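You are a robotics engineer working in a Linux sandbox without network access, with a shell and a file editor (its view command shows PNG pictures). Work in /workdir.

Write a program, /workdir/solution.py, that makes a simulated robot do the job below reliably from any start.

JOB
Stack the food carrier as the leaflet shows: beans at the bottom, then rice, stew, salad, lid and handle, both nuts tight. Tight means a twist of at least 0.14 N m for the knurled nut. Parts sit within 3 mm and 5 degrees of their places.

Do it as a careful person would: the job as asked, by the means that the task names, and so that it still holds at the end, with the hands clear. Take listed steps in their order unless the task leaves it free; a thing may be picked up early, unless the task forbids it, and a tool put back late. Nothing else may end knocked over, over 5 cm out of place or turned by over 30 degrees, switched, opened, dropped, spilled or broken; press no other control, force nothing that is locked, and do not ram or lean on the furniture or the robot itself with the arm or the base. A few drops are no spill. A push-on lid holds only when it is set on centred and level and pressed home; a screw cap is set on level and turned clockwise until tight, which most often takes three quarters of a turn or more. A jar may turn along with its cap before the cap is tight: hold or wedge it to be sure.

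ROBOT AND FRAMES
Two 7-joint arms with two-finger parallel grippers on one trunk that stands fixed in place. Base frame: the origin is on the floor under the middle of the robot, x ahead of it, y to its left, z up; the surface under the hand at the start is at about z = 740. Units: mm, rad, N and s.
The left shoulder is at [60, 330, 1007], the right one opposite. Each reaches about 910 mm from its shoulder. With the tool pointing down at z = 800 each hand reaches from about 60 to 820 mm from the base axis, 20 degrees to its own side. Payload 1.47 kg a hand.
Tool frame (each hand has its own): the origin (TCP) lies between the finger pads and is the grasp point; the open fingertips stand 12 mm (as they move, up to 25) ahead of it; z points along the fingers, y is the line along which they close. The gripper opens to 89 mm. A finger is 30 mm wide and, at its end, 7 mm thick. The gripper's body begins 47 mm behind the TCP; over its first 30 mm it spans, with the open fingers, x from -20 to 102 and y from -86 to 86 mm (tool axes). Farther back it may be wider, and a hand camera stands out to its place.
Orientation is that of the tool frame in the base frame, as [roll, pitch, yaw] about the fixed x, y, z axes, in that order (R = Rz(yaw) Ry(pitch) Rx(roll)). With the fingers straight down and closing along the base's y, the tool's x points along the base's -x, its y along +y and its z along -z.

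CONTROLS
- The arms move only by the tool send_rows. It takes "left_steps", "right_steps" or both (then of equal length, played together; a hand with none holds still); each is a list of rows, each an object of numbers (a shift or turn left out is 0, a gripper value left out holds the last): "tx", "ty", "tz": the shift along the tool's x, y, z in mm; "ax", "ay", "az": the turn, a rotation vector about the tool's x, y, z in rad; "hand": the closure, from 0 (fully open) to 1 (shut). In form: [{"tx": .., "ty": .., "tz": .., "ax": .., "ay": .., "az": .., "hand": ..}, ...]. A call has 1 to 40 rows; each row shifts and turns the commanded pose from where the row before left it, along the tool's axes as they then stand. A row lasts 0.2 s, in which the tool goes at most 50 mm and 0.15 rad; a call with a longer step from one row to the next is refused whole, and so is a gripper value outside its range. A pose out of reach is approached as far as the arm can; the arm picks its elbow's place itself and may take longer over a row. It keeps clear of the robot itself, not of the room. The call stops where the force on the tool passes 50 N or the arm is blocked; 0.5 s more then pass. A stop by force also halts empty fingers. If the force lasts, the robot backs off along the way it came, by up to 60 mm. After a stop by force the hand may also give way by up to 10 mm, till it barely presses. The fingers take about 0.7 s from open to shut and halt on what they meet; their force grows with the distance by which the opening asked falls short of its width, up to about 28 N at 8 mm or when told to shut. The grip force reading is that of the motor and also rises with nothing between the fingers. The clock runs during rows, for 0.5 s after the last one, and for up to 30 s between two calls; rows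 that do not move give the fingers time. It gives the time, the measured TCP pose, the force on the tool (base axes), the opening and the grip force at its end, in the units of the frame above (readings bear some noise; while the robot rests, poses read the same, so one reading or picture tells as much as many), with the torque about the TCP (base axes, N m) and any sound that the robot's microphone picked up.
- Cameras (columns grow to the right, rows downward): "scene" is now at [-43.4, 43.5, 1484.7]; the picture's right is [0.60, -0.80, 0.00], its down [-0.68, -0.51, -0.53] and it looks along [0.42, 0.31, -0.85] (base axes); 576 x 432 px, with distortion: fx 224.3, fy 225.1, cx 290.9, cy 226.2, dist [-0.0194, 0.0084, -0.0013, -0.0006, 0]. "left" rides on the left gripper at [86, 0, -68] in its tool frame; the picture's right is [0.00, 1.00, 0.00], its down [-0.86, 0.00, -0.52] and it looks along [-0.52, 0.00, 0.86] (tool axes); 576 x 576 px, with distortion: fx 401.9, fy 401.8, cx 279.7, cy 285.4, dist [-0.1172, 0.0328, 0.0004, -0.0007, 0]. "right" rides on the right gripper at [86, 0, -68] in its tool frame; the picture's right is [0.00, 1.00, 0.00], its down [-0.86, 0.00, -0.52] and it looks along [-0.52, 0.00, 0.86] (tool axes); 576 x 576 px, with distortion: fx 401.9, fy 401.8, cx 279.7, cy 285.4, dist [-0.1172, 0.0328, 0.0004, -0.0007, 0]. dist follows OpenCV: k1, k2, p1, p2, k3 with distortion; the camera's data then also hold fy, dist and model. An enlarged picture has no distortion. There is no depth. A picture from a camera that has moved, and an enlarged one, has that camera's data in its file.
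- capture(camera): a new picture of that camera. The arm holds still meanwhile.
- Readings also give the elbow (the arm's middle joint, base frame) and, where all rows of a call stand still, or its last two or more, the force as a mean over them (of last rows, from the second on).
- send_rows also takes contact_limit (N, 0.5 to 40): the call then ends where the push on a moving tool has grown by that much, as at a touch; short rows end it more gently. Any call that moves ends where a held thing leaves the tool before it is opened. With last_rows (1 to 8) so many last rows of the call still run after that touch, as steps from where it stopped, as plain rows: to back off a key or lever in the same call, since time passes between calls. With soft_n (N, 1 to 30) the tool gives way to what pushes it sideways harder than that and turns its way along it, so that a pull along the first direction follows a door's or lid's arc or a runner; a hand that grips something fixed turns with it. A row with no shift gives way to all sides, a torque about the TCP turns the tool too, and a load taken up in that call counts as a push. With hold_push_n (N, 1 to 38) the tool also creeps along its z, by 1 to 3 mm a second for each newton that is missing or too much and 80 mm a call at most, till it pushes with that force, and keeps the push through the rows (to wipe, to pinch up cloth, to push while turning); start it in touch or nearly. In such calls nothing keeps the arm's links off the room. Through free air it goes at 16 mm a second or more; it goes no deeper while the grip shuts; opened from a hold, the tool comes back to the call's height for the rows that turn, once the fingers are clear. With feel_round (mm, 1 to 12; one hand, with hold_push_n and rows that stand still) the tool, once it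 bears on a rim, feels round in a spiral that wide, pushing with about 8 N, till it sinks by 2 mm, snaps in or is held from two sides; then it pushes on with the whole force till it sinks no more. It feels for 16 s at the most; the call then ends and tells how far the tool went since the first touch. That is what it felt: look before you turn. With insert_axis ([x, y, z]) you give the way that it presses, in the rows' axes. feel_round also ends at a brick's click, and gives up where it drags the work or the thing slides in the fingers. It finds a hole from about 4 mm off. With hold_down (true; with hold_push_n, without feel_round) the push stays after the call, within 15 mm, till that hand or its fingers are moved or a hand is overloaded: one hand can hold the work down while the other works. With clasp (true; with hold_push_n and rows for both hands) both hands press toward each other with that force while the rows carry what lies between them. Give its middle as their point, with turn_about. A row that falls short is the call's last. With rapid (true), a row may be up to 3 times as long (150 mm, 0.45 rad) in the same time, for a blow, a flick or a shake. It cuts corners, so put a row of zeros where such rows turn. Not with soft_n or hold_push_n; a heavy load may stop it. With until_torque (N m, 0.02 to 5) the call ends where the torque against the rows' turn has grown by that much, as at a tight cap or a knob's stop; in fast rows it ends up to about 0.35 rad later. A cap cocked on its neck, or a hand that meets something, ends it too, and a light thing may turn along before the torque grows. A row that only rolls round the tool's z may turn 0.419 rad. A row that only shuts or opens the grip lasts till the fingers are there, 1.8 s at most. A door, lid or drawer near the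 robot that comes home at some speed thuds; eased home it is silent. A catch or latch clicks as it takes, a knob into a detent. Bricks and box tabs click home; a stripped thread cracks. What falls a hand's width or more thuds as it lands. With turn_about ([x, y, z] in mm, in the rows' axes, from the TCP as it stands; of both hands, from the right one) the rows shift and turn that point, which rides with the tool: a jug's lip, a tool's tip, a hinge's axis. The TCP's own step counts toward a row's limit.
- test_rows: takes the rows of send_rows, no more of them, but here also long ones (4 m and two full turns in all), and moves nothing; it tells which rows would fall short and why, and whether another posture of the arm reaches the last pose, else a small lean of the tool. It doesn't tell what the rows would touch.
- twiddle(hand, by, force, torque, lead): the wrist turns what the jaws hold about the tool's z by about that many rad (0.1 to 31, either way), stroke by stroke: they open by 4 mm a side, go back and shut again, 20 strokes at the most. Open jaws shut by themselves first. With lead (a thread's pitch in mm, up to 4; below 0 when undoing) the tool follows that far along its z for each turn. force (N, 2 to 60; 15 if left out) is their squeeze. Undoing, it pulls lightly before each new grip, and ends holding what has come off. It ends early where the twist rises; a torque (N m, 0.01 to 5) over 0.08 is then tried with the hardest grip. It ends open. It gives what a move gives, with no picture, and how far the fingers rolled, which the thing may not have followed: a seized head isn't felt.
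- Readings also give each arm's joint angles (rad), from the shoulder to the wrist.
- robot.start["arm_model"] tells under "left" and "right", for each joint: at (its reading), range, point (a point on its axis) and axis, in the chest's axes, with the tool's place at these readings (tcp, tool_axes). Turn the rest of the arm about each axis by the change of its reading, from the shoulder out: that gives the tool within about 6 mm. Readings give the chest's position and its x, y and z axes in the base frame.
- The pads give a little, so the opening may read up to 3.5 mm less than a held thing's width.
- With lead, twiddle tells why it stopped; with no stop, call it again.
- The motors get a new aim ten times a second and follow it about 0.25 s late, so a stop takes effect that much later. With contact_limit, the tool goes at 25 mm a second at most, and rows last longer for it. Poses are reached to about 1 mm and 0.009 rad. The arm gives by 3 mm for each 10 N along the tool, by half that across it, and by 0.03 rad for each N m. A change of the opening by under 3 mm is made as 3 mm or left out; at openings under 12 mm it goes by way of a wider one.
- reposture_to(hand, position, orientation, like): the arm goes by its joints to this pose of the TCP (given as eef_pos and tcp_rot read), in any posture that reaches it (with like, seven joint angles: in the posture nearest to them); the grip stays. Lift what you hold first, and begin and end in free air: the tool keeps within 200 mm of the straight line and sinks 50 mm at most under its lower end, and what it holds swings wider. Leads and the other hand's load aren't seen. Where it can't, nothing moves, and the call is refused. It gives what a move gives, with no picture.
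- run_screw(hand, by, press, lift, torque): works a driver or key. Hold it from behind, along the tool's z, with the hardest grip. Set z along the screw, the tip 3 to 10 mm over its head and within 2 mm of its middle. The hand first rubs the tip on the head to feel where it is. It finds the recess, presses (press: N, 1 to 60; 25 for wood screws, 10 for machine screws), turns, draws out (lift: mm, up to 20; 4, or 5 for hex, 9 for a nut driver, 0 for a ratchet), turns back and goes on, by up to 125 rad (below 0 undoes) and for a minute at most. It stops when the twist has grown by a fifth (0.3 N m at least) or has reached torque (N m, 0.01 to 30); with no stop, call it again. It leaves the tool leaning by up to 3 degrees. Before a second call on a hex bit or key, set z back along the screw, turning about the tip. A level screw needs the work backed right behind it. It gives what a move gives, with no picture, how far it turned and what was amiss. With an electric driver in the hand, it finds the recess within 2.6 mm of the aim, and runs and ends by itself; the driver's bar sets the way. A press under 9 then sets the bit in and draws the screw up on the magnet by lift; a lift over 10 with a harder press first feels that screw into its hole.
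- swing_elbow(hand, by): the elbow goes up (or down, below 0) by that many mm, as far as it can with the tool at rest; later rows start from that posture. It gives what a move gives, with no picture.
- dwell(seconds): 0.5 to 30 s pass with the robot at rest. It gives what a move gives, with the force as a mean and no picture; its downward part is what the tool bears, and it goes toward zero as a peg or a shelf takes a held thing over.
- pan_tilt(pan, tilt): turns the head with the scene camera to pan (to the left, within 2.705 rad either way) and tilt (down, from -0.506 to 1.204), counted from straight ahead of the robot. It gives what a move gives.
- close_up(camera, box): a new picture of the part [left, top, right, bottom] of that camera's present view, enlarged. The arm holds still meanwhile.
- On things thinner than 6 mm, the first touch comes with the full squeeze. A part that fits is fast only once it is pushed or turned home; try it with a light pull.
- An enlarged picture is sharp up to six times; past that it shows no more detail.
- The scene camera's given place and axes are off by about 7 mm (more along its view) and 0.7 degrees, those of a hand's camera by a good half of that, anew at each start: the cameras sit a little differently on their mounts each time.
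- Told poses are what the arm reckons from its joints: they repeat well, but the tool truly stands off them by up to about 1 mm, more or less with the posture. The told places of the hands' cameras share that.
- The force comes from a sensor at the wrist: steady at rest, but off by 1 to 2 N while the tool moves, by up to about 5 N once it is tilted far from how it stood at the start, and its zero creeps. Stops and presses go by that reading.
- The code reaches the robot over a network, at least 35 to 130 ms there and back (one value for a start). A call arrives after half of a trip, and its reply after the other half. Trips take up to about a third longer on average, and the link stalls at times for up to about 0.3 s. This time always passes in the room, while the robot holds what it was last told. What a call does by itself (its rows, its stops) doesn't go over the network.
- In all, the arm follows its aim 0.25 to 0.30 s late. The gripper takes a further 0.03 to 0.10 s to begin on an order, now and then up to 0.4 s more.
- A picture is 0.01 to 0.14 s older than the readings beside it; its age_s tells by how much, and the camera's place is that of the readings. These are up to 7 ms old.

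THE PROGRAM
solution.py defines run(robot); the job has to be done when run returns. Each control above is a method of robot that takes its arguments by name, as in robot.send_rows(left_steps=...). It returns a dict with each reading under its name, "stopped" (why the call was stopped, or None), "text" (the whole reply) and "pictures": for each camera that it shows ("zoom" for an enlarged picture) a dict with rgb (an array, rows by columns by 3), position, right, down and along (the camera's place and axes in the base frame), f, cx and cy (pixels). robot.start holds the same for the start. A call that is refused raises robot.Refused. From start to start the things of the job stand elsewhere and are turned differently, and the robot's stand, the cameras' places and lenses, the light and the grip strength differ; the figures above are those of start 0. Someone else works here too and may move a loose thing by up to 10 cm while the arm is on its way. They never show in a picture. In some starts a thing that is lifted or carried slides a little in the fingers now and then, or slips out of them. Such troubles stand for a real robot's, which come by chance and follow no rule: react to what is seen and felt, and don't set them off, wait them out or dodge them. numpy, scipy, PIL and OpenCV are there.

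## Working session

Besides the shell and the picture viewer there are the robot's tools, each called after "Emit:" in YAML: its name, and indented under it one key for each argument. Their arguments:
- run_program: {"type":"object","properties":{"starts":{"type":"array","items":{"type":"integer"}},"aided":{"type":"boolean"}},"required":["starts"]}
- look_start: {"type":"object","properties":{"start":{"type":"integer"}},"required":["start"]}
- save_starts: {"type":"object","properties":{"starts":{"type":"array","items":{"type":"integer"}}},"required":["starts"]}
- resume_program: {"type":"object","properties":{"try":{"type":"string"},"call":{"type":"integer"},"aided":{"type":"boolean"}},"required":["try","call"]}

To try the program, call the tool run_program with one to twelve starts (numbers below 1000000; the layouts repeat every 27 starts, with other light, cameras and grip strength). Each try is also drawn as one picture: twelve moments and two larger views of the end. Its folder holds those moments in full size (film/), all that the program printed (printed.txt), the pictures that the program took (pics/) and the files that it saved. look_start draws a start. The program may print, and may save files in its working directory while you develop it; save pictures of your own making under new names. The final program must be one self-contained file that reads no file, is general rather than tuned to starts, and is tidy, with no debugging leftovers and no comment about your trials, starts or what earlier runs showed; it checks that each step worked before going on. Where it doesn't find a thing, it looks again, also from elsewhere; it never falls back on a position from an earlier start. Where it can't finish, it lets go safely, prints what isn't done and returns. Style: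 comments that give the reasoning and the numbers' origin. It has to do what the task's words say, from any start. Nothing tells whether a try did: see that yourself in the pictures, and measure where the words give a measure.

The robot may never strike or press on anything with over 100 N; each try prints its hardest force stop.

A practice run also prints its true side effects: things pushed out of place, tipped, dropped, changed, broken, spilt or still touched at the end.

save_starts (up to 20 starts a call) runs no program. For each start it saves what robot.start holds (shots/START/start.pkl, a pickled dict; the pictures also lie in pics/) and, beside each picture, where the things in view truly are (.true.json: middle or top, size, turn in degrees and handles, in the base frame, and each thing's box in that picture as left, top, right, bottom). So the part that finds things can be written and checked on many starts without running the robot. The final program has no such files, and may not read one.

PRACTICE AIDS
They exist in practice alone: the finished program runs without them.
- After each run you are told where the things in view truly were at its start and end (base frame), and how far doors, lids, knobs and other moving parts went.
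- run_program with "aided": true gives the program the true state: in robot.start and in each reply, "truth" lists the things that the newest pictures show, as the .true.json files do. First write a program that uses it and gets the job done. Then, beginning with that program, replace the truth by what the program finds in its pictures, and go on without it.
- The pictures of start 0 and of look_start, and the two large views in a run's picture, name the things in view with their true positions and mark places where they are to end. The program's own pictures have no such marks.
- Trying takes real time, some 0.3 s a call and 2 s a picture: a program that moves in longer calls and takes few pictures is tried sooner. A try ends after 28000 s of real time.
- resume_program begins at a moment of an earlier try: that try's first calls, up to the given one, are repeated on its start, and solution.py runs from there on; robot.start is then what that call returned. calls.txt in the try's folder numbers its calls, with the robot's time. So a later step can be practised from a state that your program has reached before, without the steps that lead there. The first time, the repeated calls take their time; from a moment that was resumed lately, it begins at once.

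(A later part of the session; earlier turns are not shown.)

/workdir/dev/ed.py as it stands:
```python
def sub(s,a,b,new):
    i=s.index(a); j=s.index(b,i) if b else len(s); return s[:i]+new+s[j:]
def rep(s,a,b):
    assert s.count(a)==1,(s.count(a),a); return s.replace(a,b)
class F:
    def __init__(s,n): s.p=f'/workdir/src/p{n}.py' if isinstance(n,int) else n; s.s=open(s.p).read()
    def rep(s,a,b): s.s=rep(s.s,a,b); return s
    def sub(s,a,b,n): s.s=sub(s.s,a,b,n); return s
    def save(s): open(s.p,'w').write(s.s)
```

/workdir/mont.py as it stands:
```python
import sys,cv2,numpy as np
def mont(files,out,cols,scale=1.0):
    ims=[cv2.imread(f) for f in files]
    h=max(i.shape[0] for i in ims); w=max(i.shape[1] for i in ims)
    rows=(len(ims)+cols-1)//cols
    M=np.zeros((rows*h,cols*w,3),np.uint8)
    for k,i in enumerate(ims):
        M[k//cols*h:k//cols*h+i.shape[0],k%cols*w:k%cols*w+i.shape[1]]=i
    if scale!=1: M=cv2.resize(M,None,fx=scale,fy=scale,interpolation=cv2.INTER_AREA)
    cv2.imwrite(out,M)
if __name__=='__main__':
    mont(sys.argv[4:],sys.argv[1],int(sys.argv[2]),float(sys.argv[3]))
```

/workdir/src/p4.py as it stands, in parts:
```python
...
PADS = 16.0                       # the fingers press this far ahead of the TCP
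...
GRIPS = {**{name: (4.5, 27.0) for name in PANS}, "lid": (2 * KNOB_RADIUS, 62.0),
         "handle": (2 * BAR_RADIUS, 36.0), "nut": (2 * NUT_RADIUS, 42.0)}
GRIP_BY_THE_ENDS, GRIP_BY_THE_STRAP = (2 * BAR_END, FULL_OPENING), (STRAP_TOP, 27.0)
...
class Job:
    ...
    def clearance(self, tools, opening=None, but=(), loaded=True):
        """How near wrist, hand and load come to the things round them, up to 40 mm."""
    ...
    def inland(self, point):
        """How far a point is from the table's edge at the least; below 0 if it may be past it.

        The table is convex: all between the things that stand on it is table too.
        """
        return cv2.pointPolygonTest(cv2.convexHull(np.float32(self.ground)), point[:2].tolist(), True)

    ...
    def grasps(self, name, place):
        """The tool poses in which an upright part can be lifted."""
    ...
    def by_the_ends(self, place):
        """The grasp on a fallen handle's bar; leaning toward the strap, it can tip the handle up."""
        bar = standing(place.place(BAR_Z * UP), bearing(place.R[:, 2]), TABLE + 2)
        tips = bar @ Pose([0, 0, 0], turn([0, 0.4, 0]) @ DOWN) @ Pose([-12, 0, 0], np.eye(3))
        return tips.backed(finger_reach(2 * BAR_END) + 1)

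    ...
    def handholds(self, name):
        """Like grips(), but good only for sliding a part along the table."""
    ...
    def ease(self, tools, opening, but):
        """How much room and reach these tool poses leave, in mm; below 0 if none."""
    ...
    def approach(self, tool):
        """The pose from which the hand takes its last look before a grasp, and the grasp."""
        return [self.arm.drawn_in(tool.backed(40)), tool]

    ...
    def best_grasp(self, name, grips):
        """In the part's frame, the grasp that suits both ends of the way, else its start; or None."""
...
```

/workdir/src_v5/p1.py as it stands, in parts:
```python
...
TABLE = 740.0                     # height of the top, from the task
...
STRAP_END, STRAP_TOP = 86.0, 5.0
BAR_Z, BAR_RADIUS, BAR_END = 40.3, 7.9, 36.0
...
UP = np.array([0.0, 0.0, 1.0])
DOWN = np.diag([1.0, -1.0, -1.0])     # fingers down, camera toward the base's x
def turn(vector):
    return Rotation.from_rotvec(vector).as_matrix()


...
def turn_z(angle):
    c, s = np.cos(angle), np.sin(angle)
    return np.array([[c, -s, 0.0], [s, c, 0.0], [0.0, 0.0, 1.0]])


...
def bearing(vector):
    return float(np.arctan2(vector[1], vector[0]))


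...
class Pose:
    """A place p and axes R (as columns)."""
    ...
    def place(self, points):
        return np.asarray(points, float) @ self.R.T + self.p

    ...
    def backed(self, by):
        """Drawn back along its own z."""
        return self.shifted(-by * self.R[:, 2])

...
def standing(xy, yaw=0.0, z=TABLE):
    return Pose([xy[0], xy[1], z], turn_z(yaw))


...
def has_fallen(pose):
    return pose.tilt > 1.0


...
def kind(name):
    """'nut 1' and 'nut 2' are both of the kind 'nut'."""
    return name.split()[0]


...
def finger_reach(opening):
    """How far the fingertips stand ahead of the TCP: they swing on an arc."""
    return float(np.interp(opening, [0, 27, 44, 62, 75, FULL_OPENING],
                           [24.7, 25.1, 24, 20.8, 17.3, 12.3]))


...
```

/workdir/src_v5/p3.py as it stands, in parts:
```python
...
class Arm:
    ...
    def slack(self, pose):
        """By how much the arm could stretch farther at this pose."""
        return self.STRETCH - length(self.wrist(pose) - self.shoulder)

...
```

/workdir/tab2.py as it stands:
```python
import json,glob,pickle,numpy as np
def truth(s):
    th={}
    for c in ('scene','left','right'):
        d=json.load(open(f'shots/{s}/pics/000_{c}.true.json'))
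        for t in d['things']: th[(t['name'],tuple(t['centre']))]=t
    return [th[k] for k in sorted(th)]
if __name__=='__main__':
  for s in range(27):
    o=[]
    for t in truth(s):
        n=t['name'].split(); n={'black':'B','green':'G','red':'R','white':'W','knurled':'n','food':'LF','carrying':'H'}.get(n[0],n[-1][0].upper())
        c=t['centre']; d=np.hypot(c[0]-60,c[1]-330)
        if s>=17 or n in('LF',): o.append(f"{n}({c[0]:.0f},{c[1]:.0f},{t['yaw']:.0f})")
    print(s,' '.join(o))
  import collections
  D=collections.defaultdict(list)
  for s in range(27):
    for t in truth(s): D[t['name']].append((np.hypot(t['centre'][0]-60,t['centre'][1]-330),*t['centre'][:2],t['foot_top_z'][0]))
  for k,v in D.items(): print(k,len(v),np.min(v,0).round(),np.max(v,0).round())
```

View /workdir/runs/032_start202/film.png

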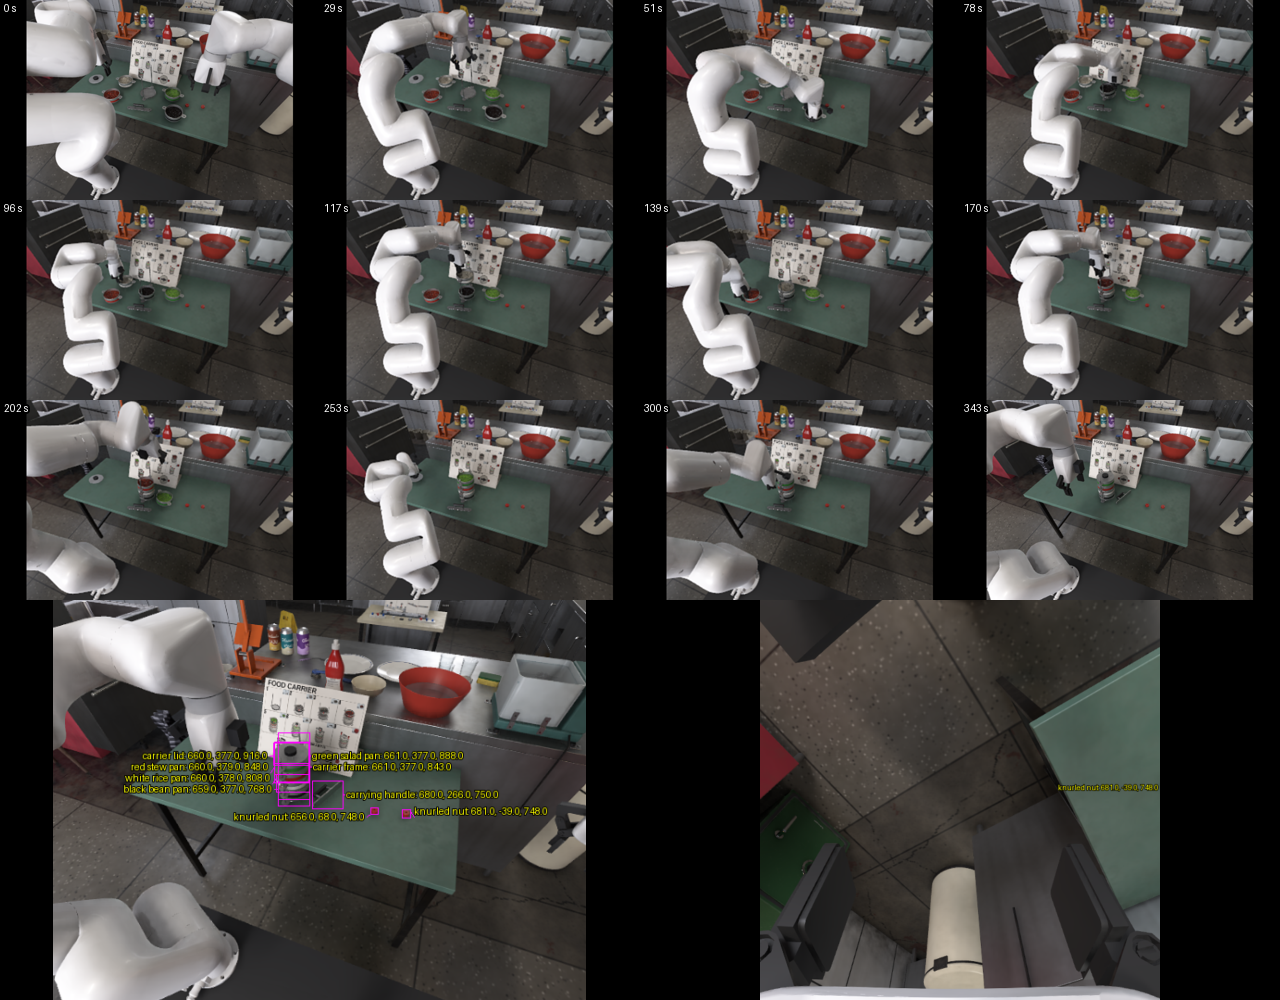

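View /workdir/runs/032_start206/film.png

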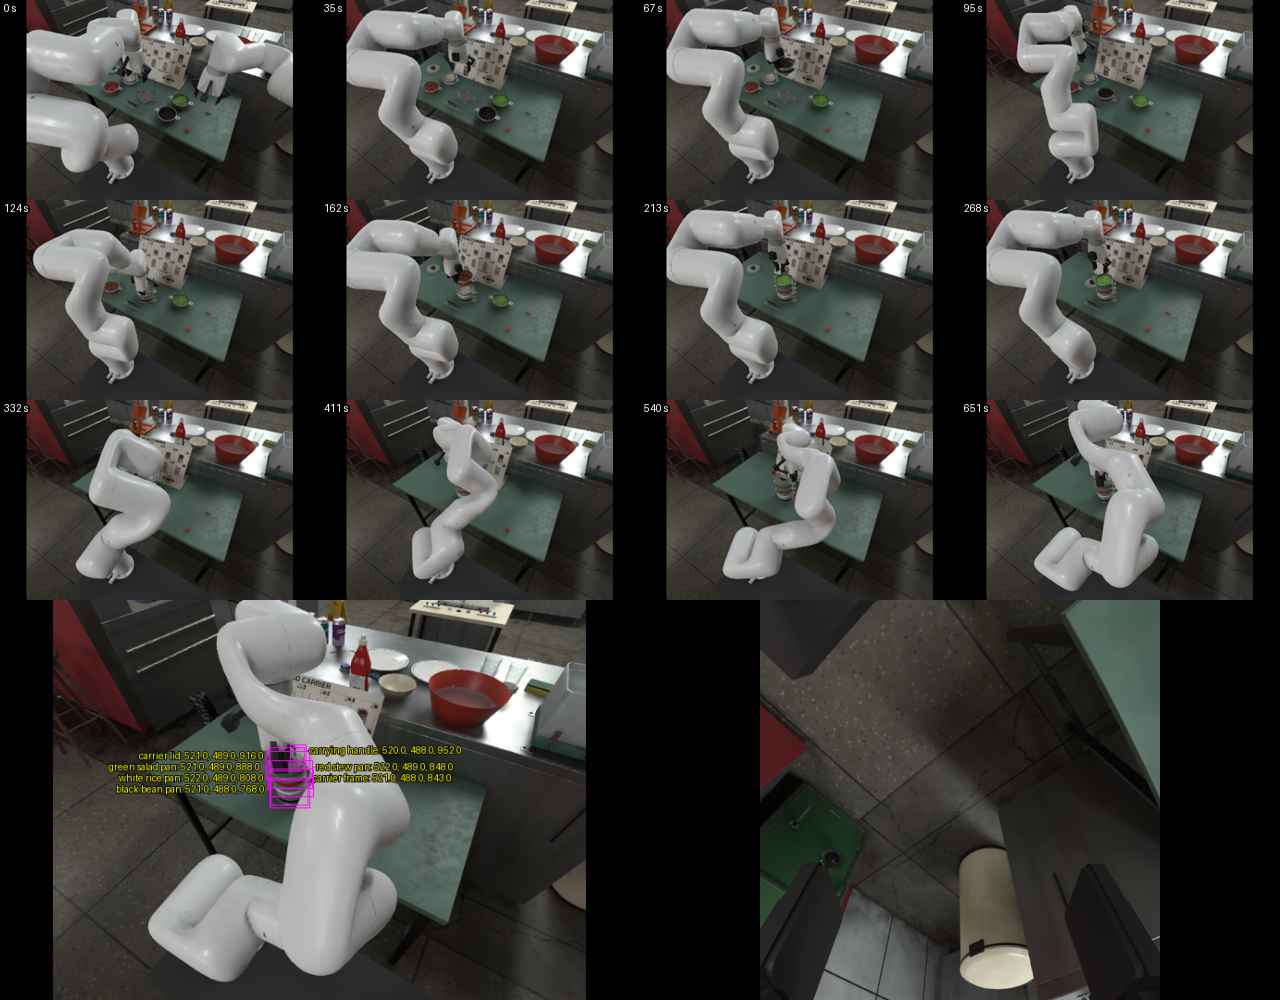

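```bash
cd /workdir; cp solution.py sol_032.py; tail -32 runs/032_start202/calls.txt | cut -c1-200; ls runs/032_start202/pics | tail -8; ls runs/032_start202/film
```

```text
190 285.5 s capture
191 288.6 s send_rows
192 290.2 s send_rows
193 291.6 s send_rows
194 295.0 s send_rows
195 295.1 s capture
196 295.1 s close_up
197 295.2 s close_up
198 300.4 s send_rows
199 300.4 s capture
200 302.1 s send_rows
201 302.1 s capture
202 303.4 s send_rows
203 305.2 s send_rows
204 306.0 s send_rows
205 307.2 s send_rows
206 309.0 s send_rows
207 309.1 s capture
208 313.4 s send_rows
209 313.5 s capture
210 317.4 s send_rows
211 320.6 s send_rows
212 320.6 s capture
213 320.7 s close_up
214 320.8 s close_up
215 324.3 s send_rows
216 324.3 s capture
217 331.4 s send_rows
218 331.5 s capture
219 331.6 s close_up
220 331.7 s close_up
221 342.6 s send_rows
249_left.json
249_left.png
251_left.json
251_left.png
252_zoom.json
252_zoom.png
253_zoom.json
253_zoom.png
00_0s.png
01_29s.png
02_51s.png
03_78s.png
04_96s.png
05_117s.png
06_139s.png
07_170s.png
08_202s.png
09_253s.png
10_300s.png
11_343s.png
```

```bash
cd /workdir && ls runs/032_start206/pics | grep png | tail -4; ls runs/032_start202/pics | grep png | tail -12;  python3 mont.py /tmp/m.png 3 0.9 runs/032_start202/pics/249_left.png runs/032_start202/pics/251_left.png $(ls runs/032_start206/pics/*left.png | tail -1); cat dev/t10.py; cat dev/lib.py | head -60
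```

```text
475_left.png
477_left.png
483_left.png
485_left.png
228_zoom.png
231_left.png
233_left.png
239_left.png
241_left.png
245_left.png
246_zoom.png
247_zoom.png
249_left.png
251_left.png
252_zoom.png
253_zoom.png
# fallen handle: planning only
__name__='x'
exec(open('/workdir/dev/t4.py').read())
__name__='__main__'
def fallen(s):
    global LOG,J
    LOG=dict(slack=99,t=0,roll=0,name='handle'); dice=np.random.default_rng(s); o=f'{s}:'
    for k in range(8):
        st=pickle.load(open(f'shots/{s}/start.pkl','rb')); j=Job(Fake(st)); j.finder=FF(); J=j; T=truth(s)
        for t in T:
            if t['name'] in NM: n=NM[t['name']]; j.places[n if n!='nut' else f'nut {1+("nut 1" in j.places)}']=tpose(t)
        j.places.pop('leaflet',0); j.ground=[p.p[:2] for p in j.places.values()]
        j.places['leaflet']=standing([max(j.frame.p[0]+95,min(j.places['rice'].p[0],j.places['salad'].p[0])+75),j.frame.p[1]])
        j.ground+=[j.places['leaflet'].place([LEAFLET_PROP,q*LEAFLET_SIDE,0])[:2] for q in(1,-1)]
        for n in list(SEATS)[:5]: j.places.pop(n,0); j.stack[n]=Pose(SEATS[n],np.eye(3))
        h=j.places['handle']
        for _ in range(99):
            P=standing(h.p[:2]+dice.normal(size=2)*15,h.yaw+np.pi*(k%2)+dice.normal()*(.2 if k<4 else .8))@standing([0,-52],0,0)@ON_ITS_SIDE
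            if min(b.gap(P.local(j.obstacles(['handle']))) for b in BLOCKS['handle'])>1: break
        j.places['handle']=P; a=j.arm; a.aim=a.pose=a.posed(a.at(.1,580,1120)); a.last_joint=0; a.mount.known=True
        o+=f" r{wrap(bearing(P.R[:,2])-a.azimuth(P.p)):.1f}d{apart(P.place([0,0,BAR_Z]),j.frame.p):.0f}"
        try:
            for _ in range(3):
                g=j.best_grasp('handle',j.grips('handle')); j.pick('handle',g); assert not j.carry(g); o+='ES'[j.width<9]; j.set_down(); t=np.degrees(j.spot.tilt); o+=f'>{t:.0f}'
                if t<35: break
        except Trouble as t: o+='!'+str(t)[-12:].replace(' ','_')
    return o
_f=Arm.follow
def fo(s,p,opening=None,**k):
    r=_f(s,p,opening,**k)
    if opening==0: s.opening=J.width
    return r
Arm.follow=fo
pmap(fallen,range(1,13))
import sys,pickle,time,glob,os; sys.path.insert(0,'/workdir')
exec(''.join(open(f).read() for f in sorted(glob.glob('/workdir/src/p*.py'))))
np.set_printoptions(suppress=True,precision=2,linewidth=170)
NM={'black bean pan':'beans','white rice pan':'rice','red stew pan':'stew','green salad pan':'salad','carrier frame':'frame','carrier lid':'lid','carrying handle':'handle','knurled nut':'nut','food carrier leaflet':'leaflet'}
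def tpose(t):
    n=NM[t['name']]; P=standing(t['centre'],np.radians(t['yaw'])+(np.pi/2 if n=='leaflet' else 0),t['foot_top_z'][0]); return P.shifted(-96.5*P.R[:,0]) if n=='leaflet' else P
def survey(s,run='010'):
    d=pickle.load(open(f'/workdir/runs/{run}_start{s}/survey.pkl','rb')); m=Mount()
    V=[View(x['pic'],m,Pose(x['p'],x['R']),x['opening']) for x in d['shots']]
    return m,V,[t for t in d['truth'] if t['name'] in NM],d['shoulder']
def draw(view,items,scale=1):
    im=cv2.resize(view.rgb[...,::-1].astype(np.uint8),None,fx=scale,fy=scale,interpolation=cv2.INTER_CUBIC)
    for ol,pose in items:
        px=view.project(pose.place(ol(pose.local(view.camera.p))[:,0]))
        for (u,v),ok in zip(px,view.shows(px)):
            if abs(u)<2000 and abs(v)<2000: cv2.circle(im,(int((u+.5)*scale),int((v+.5)*scale)),1,(0,255,255) if ok else (255,0,255),-1)
    return im
def sheet(ims,cols,name='/workdir/pics/m.png'):
    ims=list(ims)+[ims[0]*0]*(-len(ims)%cols)
    cv2.imwrite(name,np.vstack([np.hstack(ims[i:i+cols]) for i in range(0,len(ims),cols)]))
def pmap(f,xs):
    from multiprocessing import Pool
    cv2.setNumThreads(1)
    with Pool(2) as p:
        for o in p.imap(f,xs): print(o)
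import re,json
def looks(run):
    """[(call, picture dict, tool, opening, truth line, following log lines)] from a run's log and pics"""
    L=open(f'/workdir/runs/{run}/log.txt').read().split('\n'); pics=sorted(glob.glob(f'/workdir/runs/{run}/pics/*_left.png'))[1:]
    calls=[int(l.split()[0]) for l in open(f'/workdir/runs/{run}/calls.txt') if 'capture' in l]
    out=[]; by={}
    for l in L:
        m=re.match(r'\[ *(\d+) ',l)
        if m: by.setdefault(int(m[1]),[]).append(l)
    for c,f in zip(calls,pics):
        w=[re.search(r' w ([\d.]+)',l) for k in range(c) for l in by.get(k,[])]; w=float([x for x in w if x][-1][1])
        out.append(dict(call=c,file=f,opening=w,lines=by.get(c,[])))
    m=[l for l in L if '] mount' in l][0]; v=re.findall(r'\[([-\d. e]+)\]',m)[1:3]
    err=np.r_[np.array(v[0].split(),float),np.array(v[1].split(),float)/1000]
    return out,err
_s=pickle.load(open('/workdir/shots/0/start.pkl','rb')); _p=_s['pictures']['left']
TOLD=Pose(_s['left_eef_pos'],Rotation.from_euler('xyz',_s['left_tcp_rot']).as_matrix()).inverse()@Pose(_p['position'],Rotation.from_matrix(np.array([_p['right'],_p['down'],_p['along']]).T).as_matrix())
def view_of(x,err):
    pic=json.load(open(x['file'][:-3]+'json')); pic['rgb']=cv2.imread(x['file'])[...,::-1].copy()
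    m=Mount(); m.told=[TOLD]*20; m.error=err; m.known=True
    cam=Pose(pic['position'],Rotation.from_matrix(np.array([pic['right'],pic['down'],pic['along']]).T).as_matrix())
    return View(pic,m,cam@TOLD.inverse(),x['opening'])
```

View /tmp/m.png

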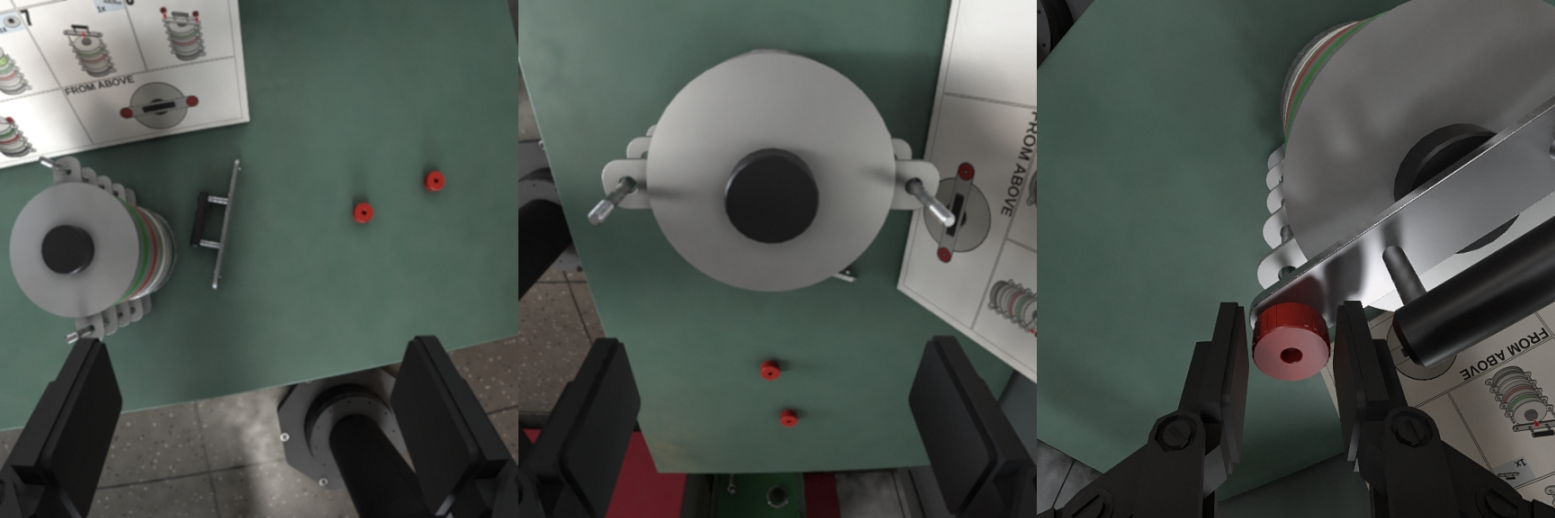

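```bash
cd /workdir && sed -n 255,397p src/p1.py; grep -n -B12 -A8 dwell runs/032_start204/calls.txt | head -60
```

```text
    return edges[(share < 0) | (length(nearest[:, 1:] - [0, BAR_Z]) > BAR_RADIUS + 1)
                 | (abs(nearest[:, 0]) > BAR_END + 8)]


def posts_and_bar(eye):
    edges = [flanks([2 - BAR_END, 0, BAR_Z], [BAR_END - 2, 0, BAR_Z], BAR_RADIUS, 16, eye)]
    for side in (1, -1):
        edges.append(posed_outline(lambda e: chamfered_end(BAR_RADIUS, 2.0, 24, e),
                                   Pose([side * BAR_END, 0, BAR_Z], turn([0, side * np.pi / 2, 0])), eye))
        if abs(eye[1]) > 1.5 * abs(eye[2]):      # from above, the posts hardly show
            x = side * POST_X
            edges.append(flanks([x, 0, 13], [x, 0, 31], POST_RADIUS, 14, eye))
    return np.vstack(edges)


def handle_outline(eye):
    """From any side, as the handle may have fallen over."""
    outward = np.cross(STRAP[:, 1], UP)
    outward *= np.sign((outward * STRAP[:, 0]).sum(1))[:, None]
    sight = eye - STRAP[:, 0]
    # A side of the strap shows both its edges once it is seen at 6 degrees or more.
    side_seen = (sight * outward).sum(1) > 0.1 * length(sight)
    near, far = (STRAP_TOP, 0.0) if eye[2] > STRAP_TOP / 2 else (0.0, STRAP_TOP)
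    strap = [STRAP + [near * UP, 0 * UP], STRAP[side_seen] + [far * UP, 0 * UP]]
    if abs(eye[2]) > 0.5 * abs(eye[1]):
        strap.append(holes(near, HOLE_RADIUS - 0.2))
    return np.vstack([past_bar(np.vstack(strap), eye), posts_and_bar(eye)])


def past_handle(edges, eye):
    """Those edges under a handle that it doesn't hide."""
    return past_bar(edges[abs(sighted_at(edges, eye, STRAP_TOP / 2)[:, 1]) > 16], eye)


def nut_outline(eye):
    return np.vstack([drum(NUT_RADIUS, NUT_SHOULDER, NUT_TOP - 0.7, 44, eye),
                      half_ring([0, 0, NUT_TOP - 0.4], 3.2, 8, eye, far=True),
                      half_ring([0, 0, NUT_TOP], 3.45, 8, eye, far=False)])


def posed_outline(outline, pose, eye):
    """A part's outline in the frame in which the part has this pose."""
    edges = outline(pose.local(eye))
    return np.stack([pose.place(edges[:, 0]), edges[:, 1] @ pose.R.T], 1)


OUTLINES = {"frame": frame_outline, "lid": lid_outline, "handle": handle_outline,
            "nut": nut_outline, **{name: pan_outline for name in PANS}}


def kind(name):
    """'nut 1' and 'nut 2' are both of the kind 'nut'."""
    return name.split()[0]


# ---------------------------------------------------------------- solids
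FULL_OPENING = 88.8
FINGER_SIDE = 15.0                        # half a finger's width, and ...
CAMERA = np.array([86.0, 0.0, -68.0])     # ... the camera's place on the tool, from the task


def finger_reach(opening):
    """How far the fingertips stand ahead of the TCP: they swing on an arc."""
    return float(np.interp(opening, [0, 27, 44, 62, 75, FULL_OPENING],
                           [24.7, 25.1, 24, 20.8, 17.3, 12.3]))


class Block:
    """A box between two values each of x, y and z, its upright edges rounded."""

    def __init__(self, x, y, z, rounding=0.0):
        spans = np.array([x, y, z], float)
        self.middle, self.half = spans.mean(1), abs(spans[:, 1] - spans[:, 0]) / 2
        self.core, self.rounding = self.half[:2] - rounding, rounding

    def gap(self, points):
        """The least distance from any of the points; 0 if one is inside."""
        out = abs(points - self.middle)
        beside = length(np.maximum(out[:, :2] - self.core, 0)) - self.rounding
        return np.hypot(np.maximum(beside, 0), np.maximum(out[:, 2] - self.half[2], 0)).min()

    def skin(self, step=14.0):
        """Points on the top and on the sides, `step` apart at the most."""
        axes = [np.linspace(-h, h, int(np.ceil(2 * h / step)) + 1) for h in self.half]
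        grid = np.stack(np.meshgrid(*axes), -1).reshape(-1, 3)
        grid = grid[(abs(grid[:, :2]) == self.half[:2]).any(1) | (grid[:, 2] == self.half[2])]
        core = np.clip(grid[:, :2], -self.core, self.core)
        out = grid[:, :2] - core
        grid[:, :2] = core + out * np.minimum(1, self.rounding / (length(out) + 1e-9))[:, None]
        return grid + self.middle


def cylinder(radius, z, x=0.0):
    return Block((x - radius, x + radius), (-radius, radius), z, radius)


def strip(z):
    """The strap, or a pair of ears."""
    return Block((-STRAP_END, STRAP_END), (-13.3, 13.3), z, 11)


def finger_shapes(opening, margin):
    """The fingers as their camera shows them: tip, shank, joint and two links.

    Each is the hull of two cuts across the tool's z, and each cut is given by
    its half width in x, its span in y and its z.
    """
    tip, y = finger_reach(opening), opening / 2
    shapes = [[(14.5, y, y + 6.5, tip), (14.5, y, y + 6.5, tip - 18)],
              [(14, y, y + 11.5, tip - 18), (14, y, y + 11.5, tip - 44)],
              [(12, y + 4, y + 16, tip - 41), (12, y + 2, y + 18, tip - 50)],
              [(8, y + 2, y + 17, tip - 45), (6, y + 2, y + 35, tip - 61)],
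              [(6, y + 2, y + 35, tip - 61), (6, 8, 75, -80)]]
    return [np.array([[end * (half + margin), side * span, z + margin]
                      for half, inner, outer, z in cuts for end in (1, -1)
                      for span in (inner - margin, outer + margin)])
            for cuts in shapes for side in (1, -1)]


def hand_blocks(opening):
    """Fingers, body, camera and wrist, in the tool frame: all that might knock."""
    tip, y = finger_reach(opening), opening / 2
    fingers = [Block((-16, 16), (side * y, side * (y + thick)), (tip - end, tip - start))
               for side in (1, -1)
               for thick, start, end in ((7, 0, 17), (12, 17, 42), (24, 41, 55), (45, 50, 72))]
    return fingers + [Block((-40, 40), (-62, 62), (-150, -55), 20),
                      Block((20, 103), (-17, 17), (-110, -50)), cylinder(55, (-300, -150))]


BLOCKS = {"frame": [cylinder(RIM_OUT, (0, DISH_RIM)), strip((0, 4))]
          + [cylinder(ROD_RADIUS, (0, ROD_TOP), side * ROD_X) for side in (1, -1)],
          "lid": [cylinder(LID_RADIUS, (0, LID_FACE)), cylinder(KNOB_RADIUS, (LID_FACE, KNOB_TOP))],
          "handle": [strip((0, STRAP_TOP)), Block((-BAR_END, BAR_END), (-BAR_RADIUS, BAR_RADIUS),
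                                                  (STRAP_TOP, BAR_Z + BAR_RADIUS))],
          "nut": [cylinder(NUT_RADIUS, (0, NUT_TOP))],
          **{name: [cylinder(RIM_OUT, (0, PAN_HEIGHT)), strip((EAR_TOP - 3, EAR_TOP))]
             for name in PANS}}
SKINS = {name: np.vstack([block.skin() for block in blocks]) for name, blocks in BLOCKS.items()}
SKINS["leaflet"] = np.array([foot + share * (LEAFLET_RIDGE - foot) + [0, y, 0]
                             for foot in np.array([[0, 0, 0], [LEAFLET_PROP, 0, 0]])
                             for share in np.linspace(0, 1, 16)
                             for y in np.linspace(-LEAFLET_SIDE, LEAFLET_SIDE, 22)])

54-54 90.1 s capture
55-55 94.5 s send_rows
56-56 94.7 s capture
57-57 100.9 s send_rows
58-58 103.9 s send_rows
59-59 105.0 s send_rows
60-60 106.4 s send_rows
61-61 110.0 s send_rows
62-62 110.1 s capture
63-63 110.3 s close_up
64-64 110.5 s close_up
65-65 113.5 s send_rows
66:66 115.1 s dwell
67-67 115.9 s send_rows
68:68 117.5 s dwell
69-69 118.3 s send_rows
70:70 119.9 s dwell
71-71 120.8 s send_rows
72-72 122.2 s send_rows
73-73 126.6 s reposture_to
74-74 129.1 s send_rows
75-75 129.2 s capture
76-76 129.4 s close_up
77-77 129.7 s close_up
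78-78 133.3 s send_rows
```

```bash
cd /workdir && cat dev/t4.py; cat dev/hook.py; cat dev/e7.py
```

```text
exec(open('/workdir/dev/lib.py').read())
from tab2 import truth
os.chdir('/workdir')
class FF:
    def confirms(s,*a): return True
class Fake:
    def __init__(s,st): s.start=st
def follow(s,poses,opening=None,**k):
    global LOG
    rows=s.rows(poses)
    assert max(np.hypot(np.hypot(r['ax'],r['ay']),r['az']) for r in rows)<.15 and max(length([r['tx'],r['ty'],r['tz']]) for r in rows)<50
    LOG['slack']=min(LOG['slack'],min(s.slack(p) for p in poses)); LOG['t']+=.2*len(poses)+.6
    s.aim=s.pose=poses[-1]; s.last_joint=s.attitude(s.aim)[0]; LOG['roll']=max(LOG['roll'],max(abs(s.attitude(p)[0]) for p in poses))
    if opening is not None: s.opening=opening if opening else GRIPS[kind(LOG['name'])][0]
    return False
Arm.follow=follow
Job.look=lambda s:None; Job.refresh=lambda s,v:None
def fit(views,outline,guess,spread): return Fit(guess,1,1)
_fs=Job.free_spot
def fs(s,st):
    t0=time.time(); r=_fs(s,st); LOG['fs']=max(LOG.get('fs',0),time.time()-t0); t=r@s.in_hand.inverse(); a=s.arm
    w=9*bool(s.low_way(st,r)); up=r.p if w>8 else (a.aim@s.in_hand).p
    LOG['c']=f"({apart(r.p,s.frame.p):.0f},g{s.clearance([t.raised(b) for b in range(0,221,55)]):.0f},{'e' if w>8 else 'X'}{up[0]-LOG.get('edge',0):.0f})"; return r
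Job.free_spot=fs
Job.screw=lambda s,n:None
Job.inspect=lambda s,n:(s.measure_rods(),n in s.stack)[1]
Job.find_tip=lambda s,v,p:p
shows_nut=lambda v,p:False
_sd=Job.set_down
def sd(s):
    n=s.held; _sd(s); s.places[n]=s.spot; LOG['c']+='+'
Job.set_down=sd
def work(s,seed=None):
    global LOG
    LOG=dict(slack=99,t=0,roll=0)
    st=pickle.load(open(f'shots/{s}/start.pkl','rb')); j=Job(Fake(st)); j.finder=FF(); T=truth(s)
    if s==0: T=T+[dict(name='carrier lid',centre=[650,900,0],yaw=0,foot_top_z=[740])]
    for t in T:
        if t['name'] in NM:
            n=NM[t['name']]; j.places[n if n!='nut' else f'nut {1+("nut 1" in j.places)}']=tpose(t)
    j.places.pop('leaflet',0); j.ground=[p.p[:2] for p in j.places.values()]
    j.places['leaflet']=standing([max(j.frame.p[0]+95,min(j.places['rice'].p[0],j.places['salad'].p[0])+75),j.frame.p[1]])
    LOG['edge']=min(p[0] for p in j.ground)-75; j.ground+=[j.places['leaflet'].place([LEAFLET_PROP,q*LEAFLET_SIDE,0])[:2] for q in(1,-1)]
    a=j.arm; a.aim=a.pose=a.posed(a.at(.1,580,1120)); a.last_joint=0; a.mount.known=True; o=f'{s}:'; f0=j.frame.p; t0=time.time()
    for name in SEATS:
        LOG['name']=name; j.last_seen=None; o+=' '+name[:2]
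        if not j.insist(name,3,j.assemble,name): o+=' FAIL'; break
        o+=LOG.pop('c','')
    j.park()
    return o+f" fs{LOG['fs']:.1f} moved{apart(f0,j.frame.p):.0f} slack{LOG['slack']:.0f} roll{LOG['roll']:.1f} t{LOG['t']:.0f} cpu{time.time()-t0:.0f}"
if __name__=='__main__': pmap(work,range(27))

# ======== DEV HOOK (not in the final file)
import pickle as _pk, sys as _sys, time as _time, traceback as _tb, builtins as _bi
np.set_printoptions(suppress=True,precision=2,linewidth=200)
_LOG=open('log.txt','w',buffering=1); _S=dict(n=0,clock=0,truth={},job=None,ov=0)
def _log(*a): _bi.print(f"[{_S['n']:3d} {_S['clock']:5.0f}]",*a,file=_LOG)
def print(*a):
    _log('PRINT',*a); _bi.print(f"[{_S['n']}]",*a)
    if _sys.exc_info()[0] not in (None,Trouble): _log(_tb.format_exc())
_NM={'black bean pan':'beans','white rice pan':'rice','red stew pan':'stew','green salad pan':'salad','carrier frame':'frame','carrier lid':'lid','carrying handle':'handle','knurled nut':'nut'}
class _Spy:
    def __init__(s,r): s._r=r; s.start=r.start; s.Refused=r.Refused
    def __getattr__(s,k):
        f=getattr(s._r,k)
        def g(**a):
            o=f(**a); _S['n']+=1; _S['clock']=o.get('clock',_S['clock'])
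            if k in('capture','close_up'):
                if 'truth' in o and k=='capture': _log('   truth',' '.join(f"{_NM[t['name']]}({t['centre'][0]:.0f},{t['centre'][1]:.0f},{t['foot_top_z'][0]:.0f},y{t['yaw']:.0f},t{t['tilt']:.0f})" for t in o['truth'] if t['name'] in _NM))
            else:
                rows=a.get('left_steps',[]); e={x:y for x,y in a.items() if 'steps' not in x}
                _log(k,len(rows),e or '',o['left_eef_pos'],'J7',o['left_joint angles'][6],'J56',o['left_joint angles'][4:6],'F',o['left_force'],'M',o['left_moment'],'w',o['left_grip_width'],(o['stopped'] or '').replace('stopped in ','').replace(' (left hand)','').replace('the force on the tool changed by as much as was asked','TOUCH').replace('the commanded pose now lies on the row\'s line, as far along as the tool got',''))
            return o
        return g
_fit=fit
def fit(views,outline,guess,spread):
    r=_fit(views,outline,guess,spread); fr=_sys._getframe(1)
    if fr.f_code.co_name=='best_fit': fr=fr.f_back
    if fr.f_code.co_name=='find_carrier' and r.quality<.6: return r
    who=fr.f_code.co_name
    if who not in('guesses','find','calibrate') and (who!='refresh' or r.quality<.6 or length(r.pose.p-guess.p)>2):
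        nm=fr.f_locals.get('name',''); d=r.pose.p-guess.p
        _log(f'   fit {who} {nm} q{r.quality:.2f} s{r.seen:.2f} at',r.pose.p.round(1),f'yaw{np.degrees(r.pose.yaw):.1f} tilt{np.degrees(r.pose.tilt):.1f} d',d.round(1),np.degrees(turn_vector(r.pose.R@guess.R.T)).round(1),f"ov{_S['ov']}")
        if (who!='refresh' or r.quality<.6) and (who not in('see_load','find_tip') or _S.get('lastov')!=_S['n'] or r.quality>.7):
            _S['lastov']=_S['n']
            ims=[]
            for v in views:
                im=np.ascontiguousarray(v.rgb[...,::-1].astype(np.uint8)); px=v.project(r.pose.place(outline(r.pose.local(v.camera.p))[:,0]))
                for (a,b),ok in zip(px,v.shows(px)):
                    if 0<=a<im.shape[1]-1 and 0<=b<im.shape[0]-1: im[int(round(b)),int(round(a))]=(0,255,255) if ok else (255,0,255)
                ims.append(im)
            cv2.imwrite(f"ov{_S['ov']}.jpg",np.hstack(ims),[1,92])
        _S['ov']+=1
    return r
def _trace(name):
    f=getattr(Job,name)
    def g(s,*a,**k):
        _S['job']=s; _log('>>',name,*[x for x in a if isinstance(x,(str,float,int))])
        if name=='assemble' and _S.get('asm')!=a[0]: _S['asm']=a[0]; _pk.dump(_state(s),open(f"state_{a[0].replace(' ','')}.pkl",'wb'))
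        o=f(s,*a,**k)
        if name=='survey': _log('mount',s.arm.mount.error[:3],s.arm.mount.error[3:]*1000,{k:v.p[:2].round().tolist() for k,v in s.places.items()})
        if name=='measure_rods': _log('   frame',o is not None,s.frame.p,round(np.degrees(s.frame.yaw),1))
        if name=='sight_rod': _log('   frame',s.frame.p)
        if name in('inspect','assemble','screw','tighten'): _log('<<',name,o if not isinstance(o,Pose) else (o.p,o.tilt))
        if name=='inspect' and a[0] in s.stack: _log('   rel',s.stack[a[0]].p-SEATS[a[0]],np.degrees(s.stack[a[0]].tilt))
        return o
    setattr(Job,name,g)
def _state(s):
    P=lambda d:{k:(v.p,v.R) for k,v in d.items()}; m=s.arm.mount.on_tool()
    return dict(n=_S['n'],places=P(s.places),stack=P(s.stack),err=s.arm.mount.error,told=(m.p,m.R),finder=s.finder.__dict__,ground=s.ground)
def _restore(robot,path):
    d=_pk.load(open(path,'rb')); st=dict(robot.start)
    if 'arm_model' not in st: st['arm_model']=_pk.load(open('/workdir/shots/0/start.pkl','rb'))['arm_model']
    st.update(robot.dwell(seconds=.5)); robot.start=st
    j=Job(robot); P=lambda d:{k:Pose(*v) for k,v in d.items()}
    j.places,j.stack,j.ground=P(d['places']),P(d['stack']),list(np.reshape(d['ground'],(-1,2))); m=j.arm.mount; m.error,m.known,m.told=d['err'],True,[Pose(*d['told'])]*20
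    j.finder=Finder.__new__(Finder); j.finder.__dict__.update(d['finder']); _S['n']=d['n']+1
    return j
for _n in ('survey','search','pick','carry','drag','set_down','measure_rods','sight_rod','line_up','lower','inspect','screw','tighten','assemble','let_go','park'):
    if hasattr(Job,_n): _trace(_n)
_run=run
def run(robot):
    try: _run(_Spy(robot))
    except Exception: _log(_tb.format_exc()); raise

# ---- experiment: push the handle over before its turn comes, to try the recovery
_as=Job.assemble
def _topple(j,side,off):
    a=j.arm; j.search('handle'); h=j.places['handle']; d=h.R[:,1]*np.sign(h.R[:,1]@heading(a.azimuth(h.p)))*side
    p=h.place([off,0,BAR_Z-3+25]); roll=wrap(bearing(d)-a.azimuth(p),np.pi)
    j.travel(a.posed(p-32*d,roll),0.); a.go(a.posed(p+14*d,roll),4.); a.go(a.aim.raised(60),20.)
    j.last_seen=j.places.pop('handle').p
def _f(j,name):
    if name=='handle':
        k=int(j.frame.p[1]*10)%4
        try: _log('TOPPLE',k); _topple(j,[1,-1,1,-1][k],[0,0,22,-22][k])
        except Trouble as t: _log('TOPPLE failed',t)
    return _as(j,name)
Job.assemble=_f
```

```bash
cd /workdir/dev && PYTHONPATH=. python3 - <<'EOF'
from ed import F
f=F(4)
f.sub('''    def by_the_ends(self, place):''','''    def handholds(self, name):''','''    def by_the_ends(self, place, side=0.0, lean=-0.4):
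        """A grasp on a fallen handle's bar; with the fingers pointing at the strap, it can tip the handle up."""
        bar = standing(place.place(BAR_Z * UP), bearing(place.R[:, 2]) + side, TABLE + 2)
        tips = bar @ Pose([0, 0, 0], turn([0, -lean, 0]) @ DOWN) @ Pose([12 * np.sign(lean), 0, 0], np.eye(3))
        return tips.backed(finger_reach(2 * BAR_END) + 1)

    def by_the_strap(self, place, along, side, lean):
        """A grasp on a fallen handle's strap, which stands on edge."""
        axes = turn([-np.pi / 2, 0, 0]) @ turn_z(side) @ turn([0, -lean, 0]) @ DOWN
        return place @ Pose([along, 5, STRAP_TOP / 2], axes).backed(PADS + 2)

    def grips(self, name, place):
        """The kinds of grip for a part, the best first, each with its grasps."""
        if not has_fallen(place):
            return [(GRIPS[kind(name)], self.grasps(name, place))]
        # Where the bar's ends can't be got at, the handle is moved by its strap first.
        strap = [self.by_the_strap(place, along, side, lean)
                 for along, side in ((52, np.pi), (-52, 0)) for lean in (0.0, 0.5)]
        return [(GRIP_BY_THE_ENDS, [self.by_the_ends(place)]), (GRIP_BY_THE_STRAP, strap)]

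''')
f.rep('''        if name == "handle" and not has_fallen(place):
            return [(GRIP_BY_THE_ENDS, [
                place @ Pose(BAR_Z * UP, turn_z(side * np.pi / 2) @ turn([0, lean, 0]) @ DOWN).backed(8)
                for side in (1, -1) for lean in (0.3, -0.3, 0.6, -0.6)])]
        return self.grips(name)
''','''        if name == "handle" and has_fallen(place):
            # Leaning more toward its camera's side, the hand would meet the table.
            ways = [(side, lean) for side in (0, np.pi) for lean in (-0.4, 0.0, 0.4, 0.8)]
            return [(GRIP_BY_THE_ENDS, [self.by_the_ends(place, *way) for way in ways]),
                    (GRIP_BY_THE_STRAP, [self.by_the_strap(place, along, *way)
                                         for along in (68, -68) for way in ways])]
        if name == "handle":
            return [(GRIP_BY_THE_ENDS, [
                place @ Pose(BAR_Z * UP, turn_z(side * np.pi / 2) @ turn([0, lean, 0]) @ DOWN).backed(8)
                for side in (1, -1) for lean in (0.3, -0.3, 0.6, -0.6)])]
        return self.grips(name, place)
''')
f.rep('''            return (self.inland(end.p) > 0) * max(self.ease(self.approach(tool), GRIPS[kind(name)][1], [name])
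                                                  for tool in self.grasps(name, end))
''','''            if self.inland(end.p) < 0:
                return -np.inf
            return max(self.ease(self.approach(tool), opening, [name])
                       for (_, opening), tools in self.grips(name, end) for tool in tools)
''')
f.rep('''                if arm.slack(way[-1]) >= 0 and self.clearance(way[::3]) > 3:
''','''                # The part may lie against something: judge the way from 12 mm on.
                if arm.slack(way[-1]) >= 0 and self.clearance(way[2::3]) > 3:
''')
f.rep('self.best_grasp(name, self.grips(name))','self.best_grasp(name, self.grips(name, self.places[name]))')
f.save()
EOF
cd /workdir; sed -i "s/j.grips('handle')/j.grips('handle',j.places['handle'])/" dev/t10.py; grep -n "grips(" dev/*.py | head; cat dev/t11.py
```

```text
dev/t10.py:24:                g=j.best_grasp('handle',j.grips('handle',j.places['handle'])); j.pick('handle',g); assert not j.carry(g); o+='ES'[j.width<9]; j.set_down(); t=np.degrees(j.spot.tilt); o+=f'>{t:.0f}'
# moved parts: planning only
__name__='x'
exec(open('/workdir/dev/t4.py').read())
__name__='__main__'
from collections import Counter
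def setup(s):
    st=pickle.load(open(f'shots/{s}/start.pkl','rb')); j=Job(Fake(st)); j.finder=FF(); T=truth(s)
    if s==0: T=T+[dict(name='carrier lid',centre=[650,900,0],yaw=0,foot_top_z=[740])]
    for t in T:
        if t['name'] in NM: n=NM[t['name']]; j.places[n if n!='nut' else f'nut {1+("nut 1" in j.places)}']=tpose(t)
    j.places.pop('leaflet',0); j.ground=[p.p[:2] for p in j.places.values()]
    j.places['leaflet']=standing([max(j.frame.p[0]+95,min(j.places['rice'].p[0],j.places['salad'].p[0])+75),j.frame.p[1]])
    j.ground+=[j.places['leaflet'].place([LEAFLET_PROP,q*LEAFLET_SIDE,0])[:2] for q in(1,-1)]
    a=j.arm; a.aim=a.pose=a.posed(a.at(.1,580,1120)); a.last_joint=0; a.mount.known=True; j.other.go(j.other.parked())
    return j
def moved(s):
    global LOG
    dice=np.random.default_rng(s); o=[]
    for name in SEATS:
        for k in range(int(sys.argv[1])):
            LOG=dict(slack=99,t=0,roll=0,name=name); j=setup(s)
            for n in list(SEATS)[:list(SEATS).index(name)]: j.places.pop(n,0); j.stack[n]=Pose(SEATS[n],np.eye(3))
            h=j.places[name]
            if s in(12,13,25) and name not in PANS: j.places['frame']=j.frame.shifted(-25*heading(j.arm.azimuth(j.frame.p)))
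            for _ in range(99):
                P=standing(h.p+dice.uniform(50,100)*heading(dice.uniform(0,6.3)),h.yaw+dice.normal()*.05)
                if min(b.gap(P.local(j.obstacles([name]))) for b in BLOCKS[kind(name)])>10: break
            j.places[name]=P; j.ground.append(P.p[:2]); global J; J=j; r=apart(P.p,j.arm.shoulder)
            try:
                j.bring(name)
                if 'D' in LOG: o.append(name[:3]+'+'*LOG['D'])
            except Trouble as t: o.append(f"{name[:3]}(r{r:.0f} f{apart(P.p,j.frame.p):.0f} l{(j.places['leaflet'].p-P.p)[0]:.0f} {str(t)[-5:]})")
    return f'{s}: '+' '.join(o)
_dr=Job.drag
def dr(s,n):
    _lg=s.let_go
    def lg(): s.places[n]=(s.arm.aim@s.in_hand).at_height(740); _lg()
    s.let_go=lg
    try: _dr(s,n); LOG['D']=LOG.get('D',0)+1
    finally: del s.let_go
Job.drag=dr
_f=Arm.follow
def fo(s,p,opening=None,**k):
    r=_f(s,p,opening,**k)
    if opening==0: s.opening=J.width
    return r
Arm.follow=fo
if __name__=='__main__': pmap(moved,eval(sys.argv[2]))
```

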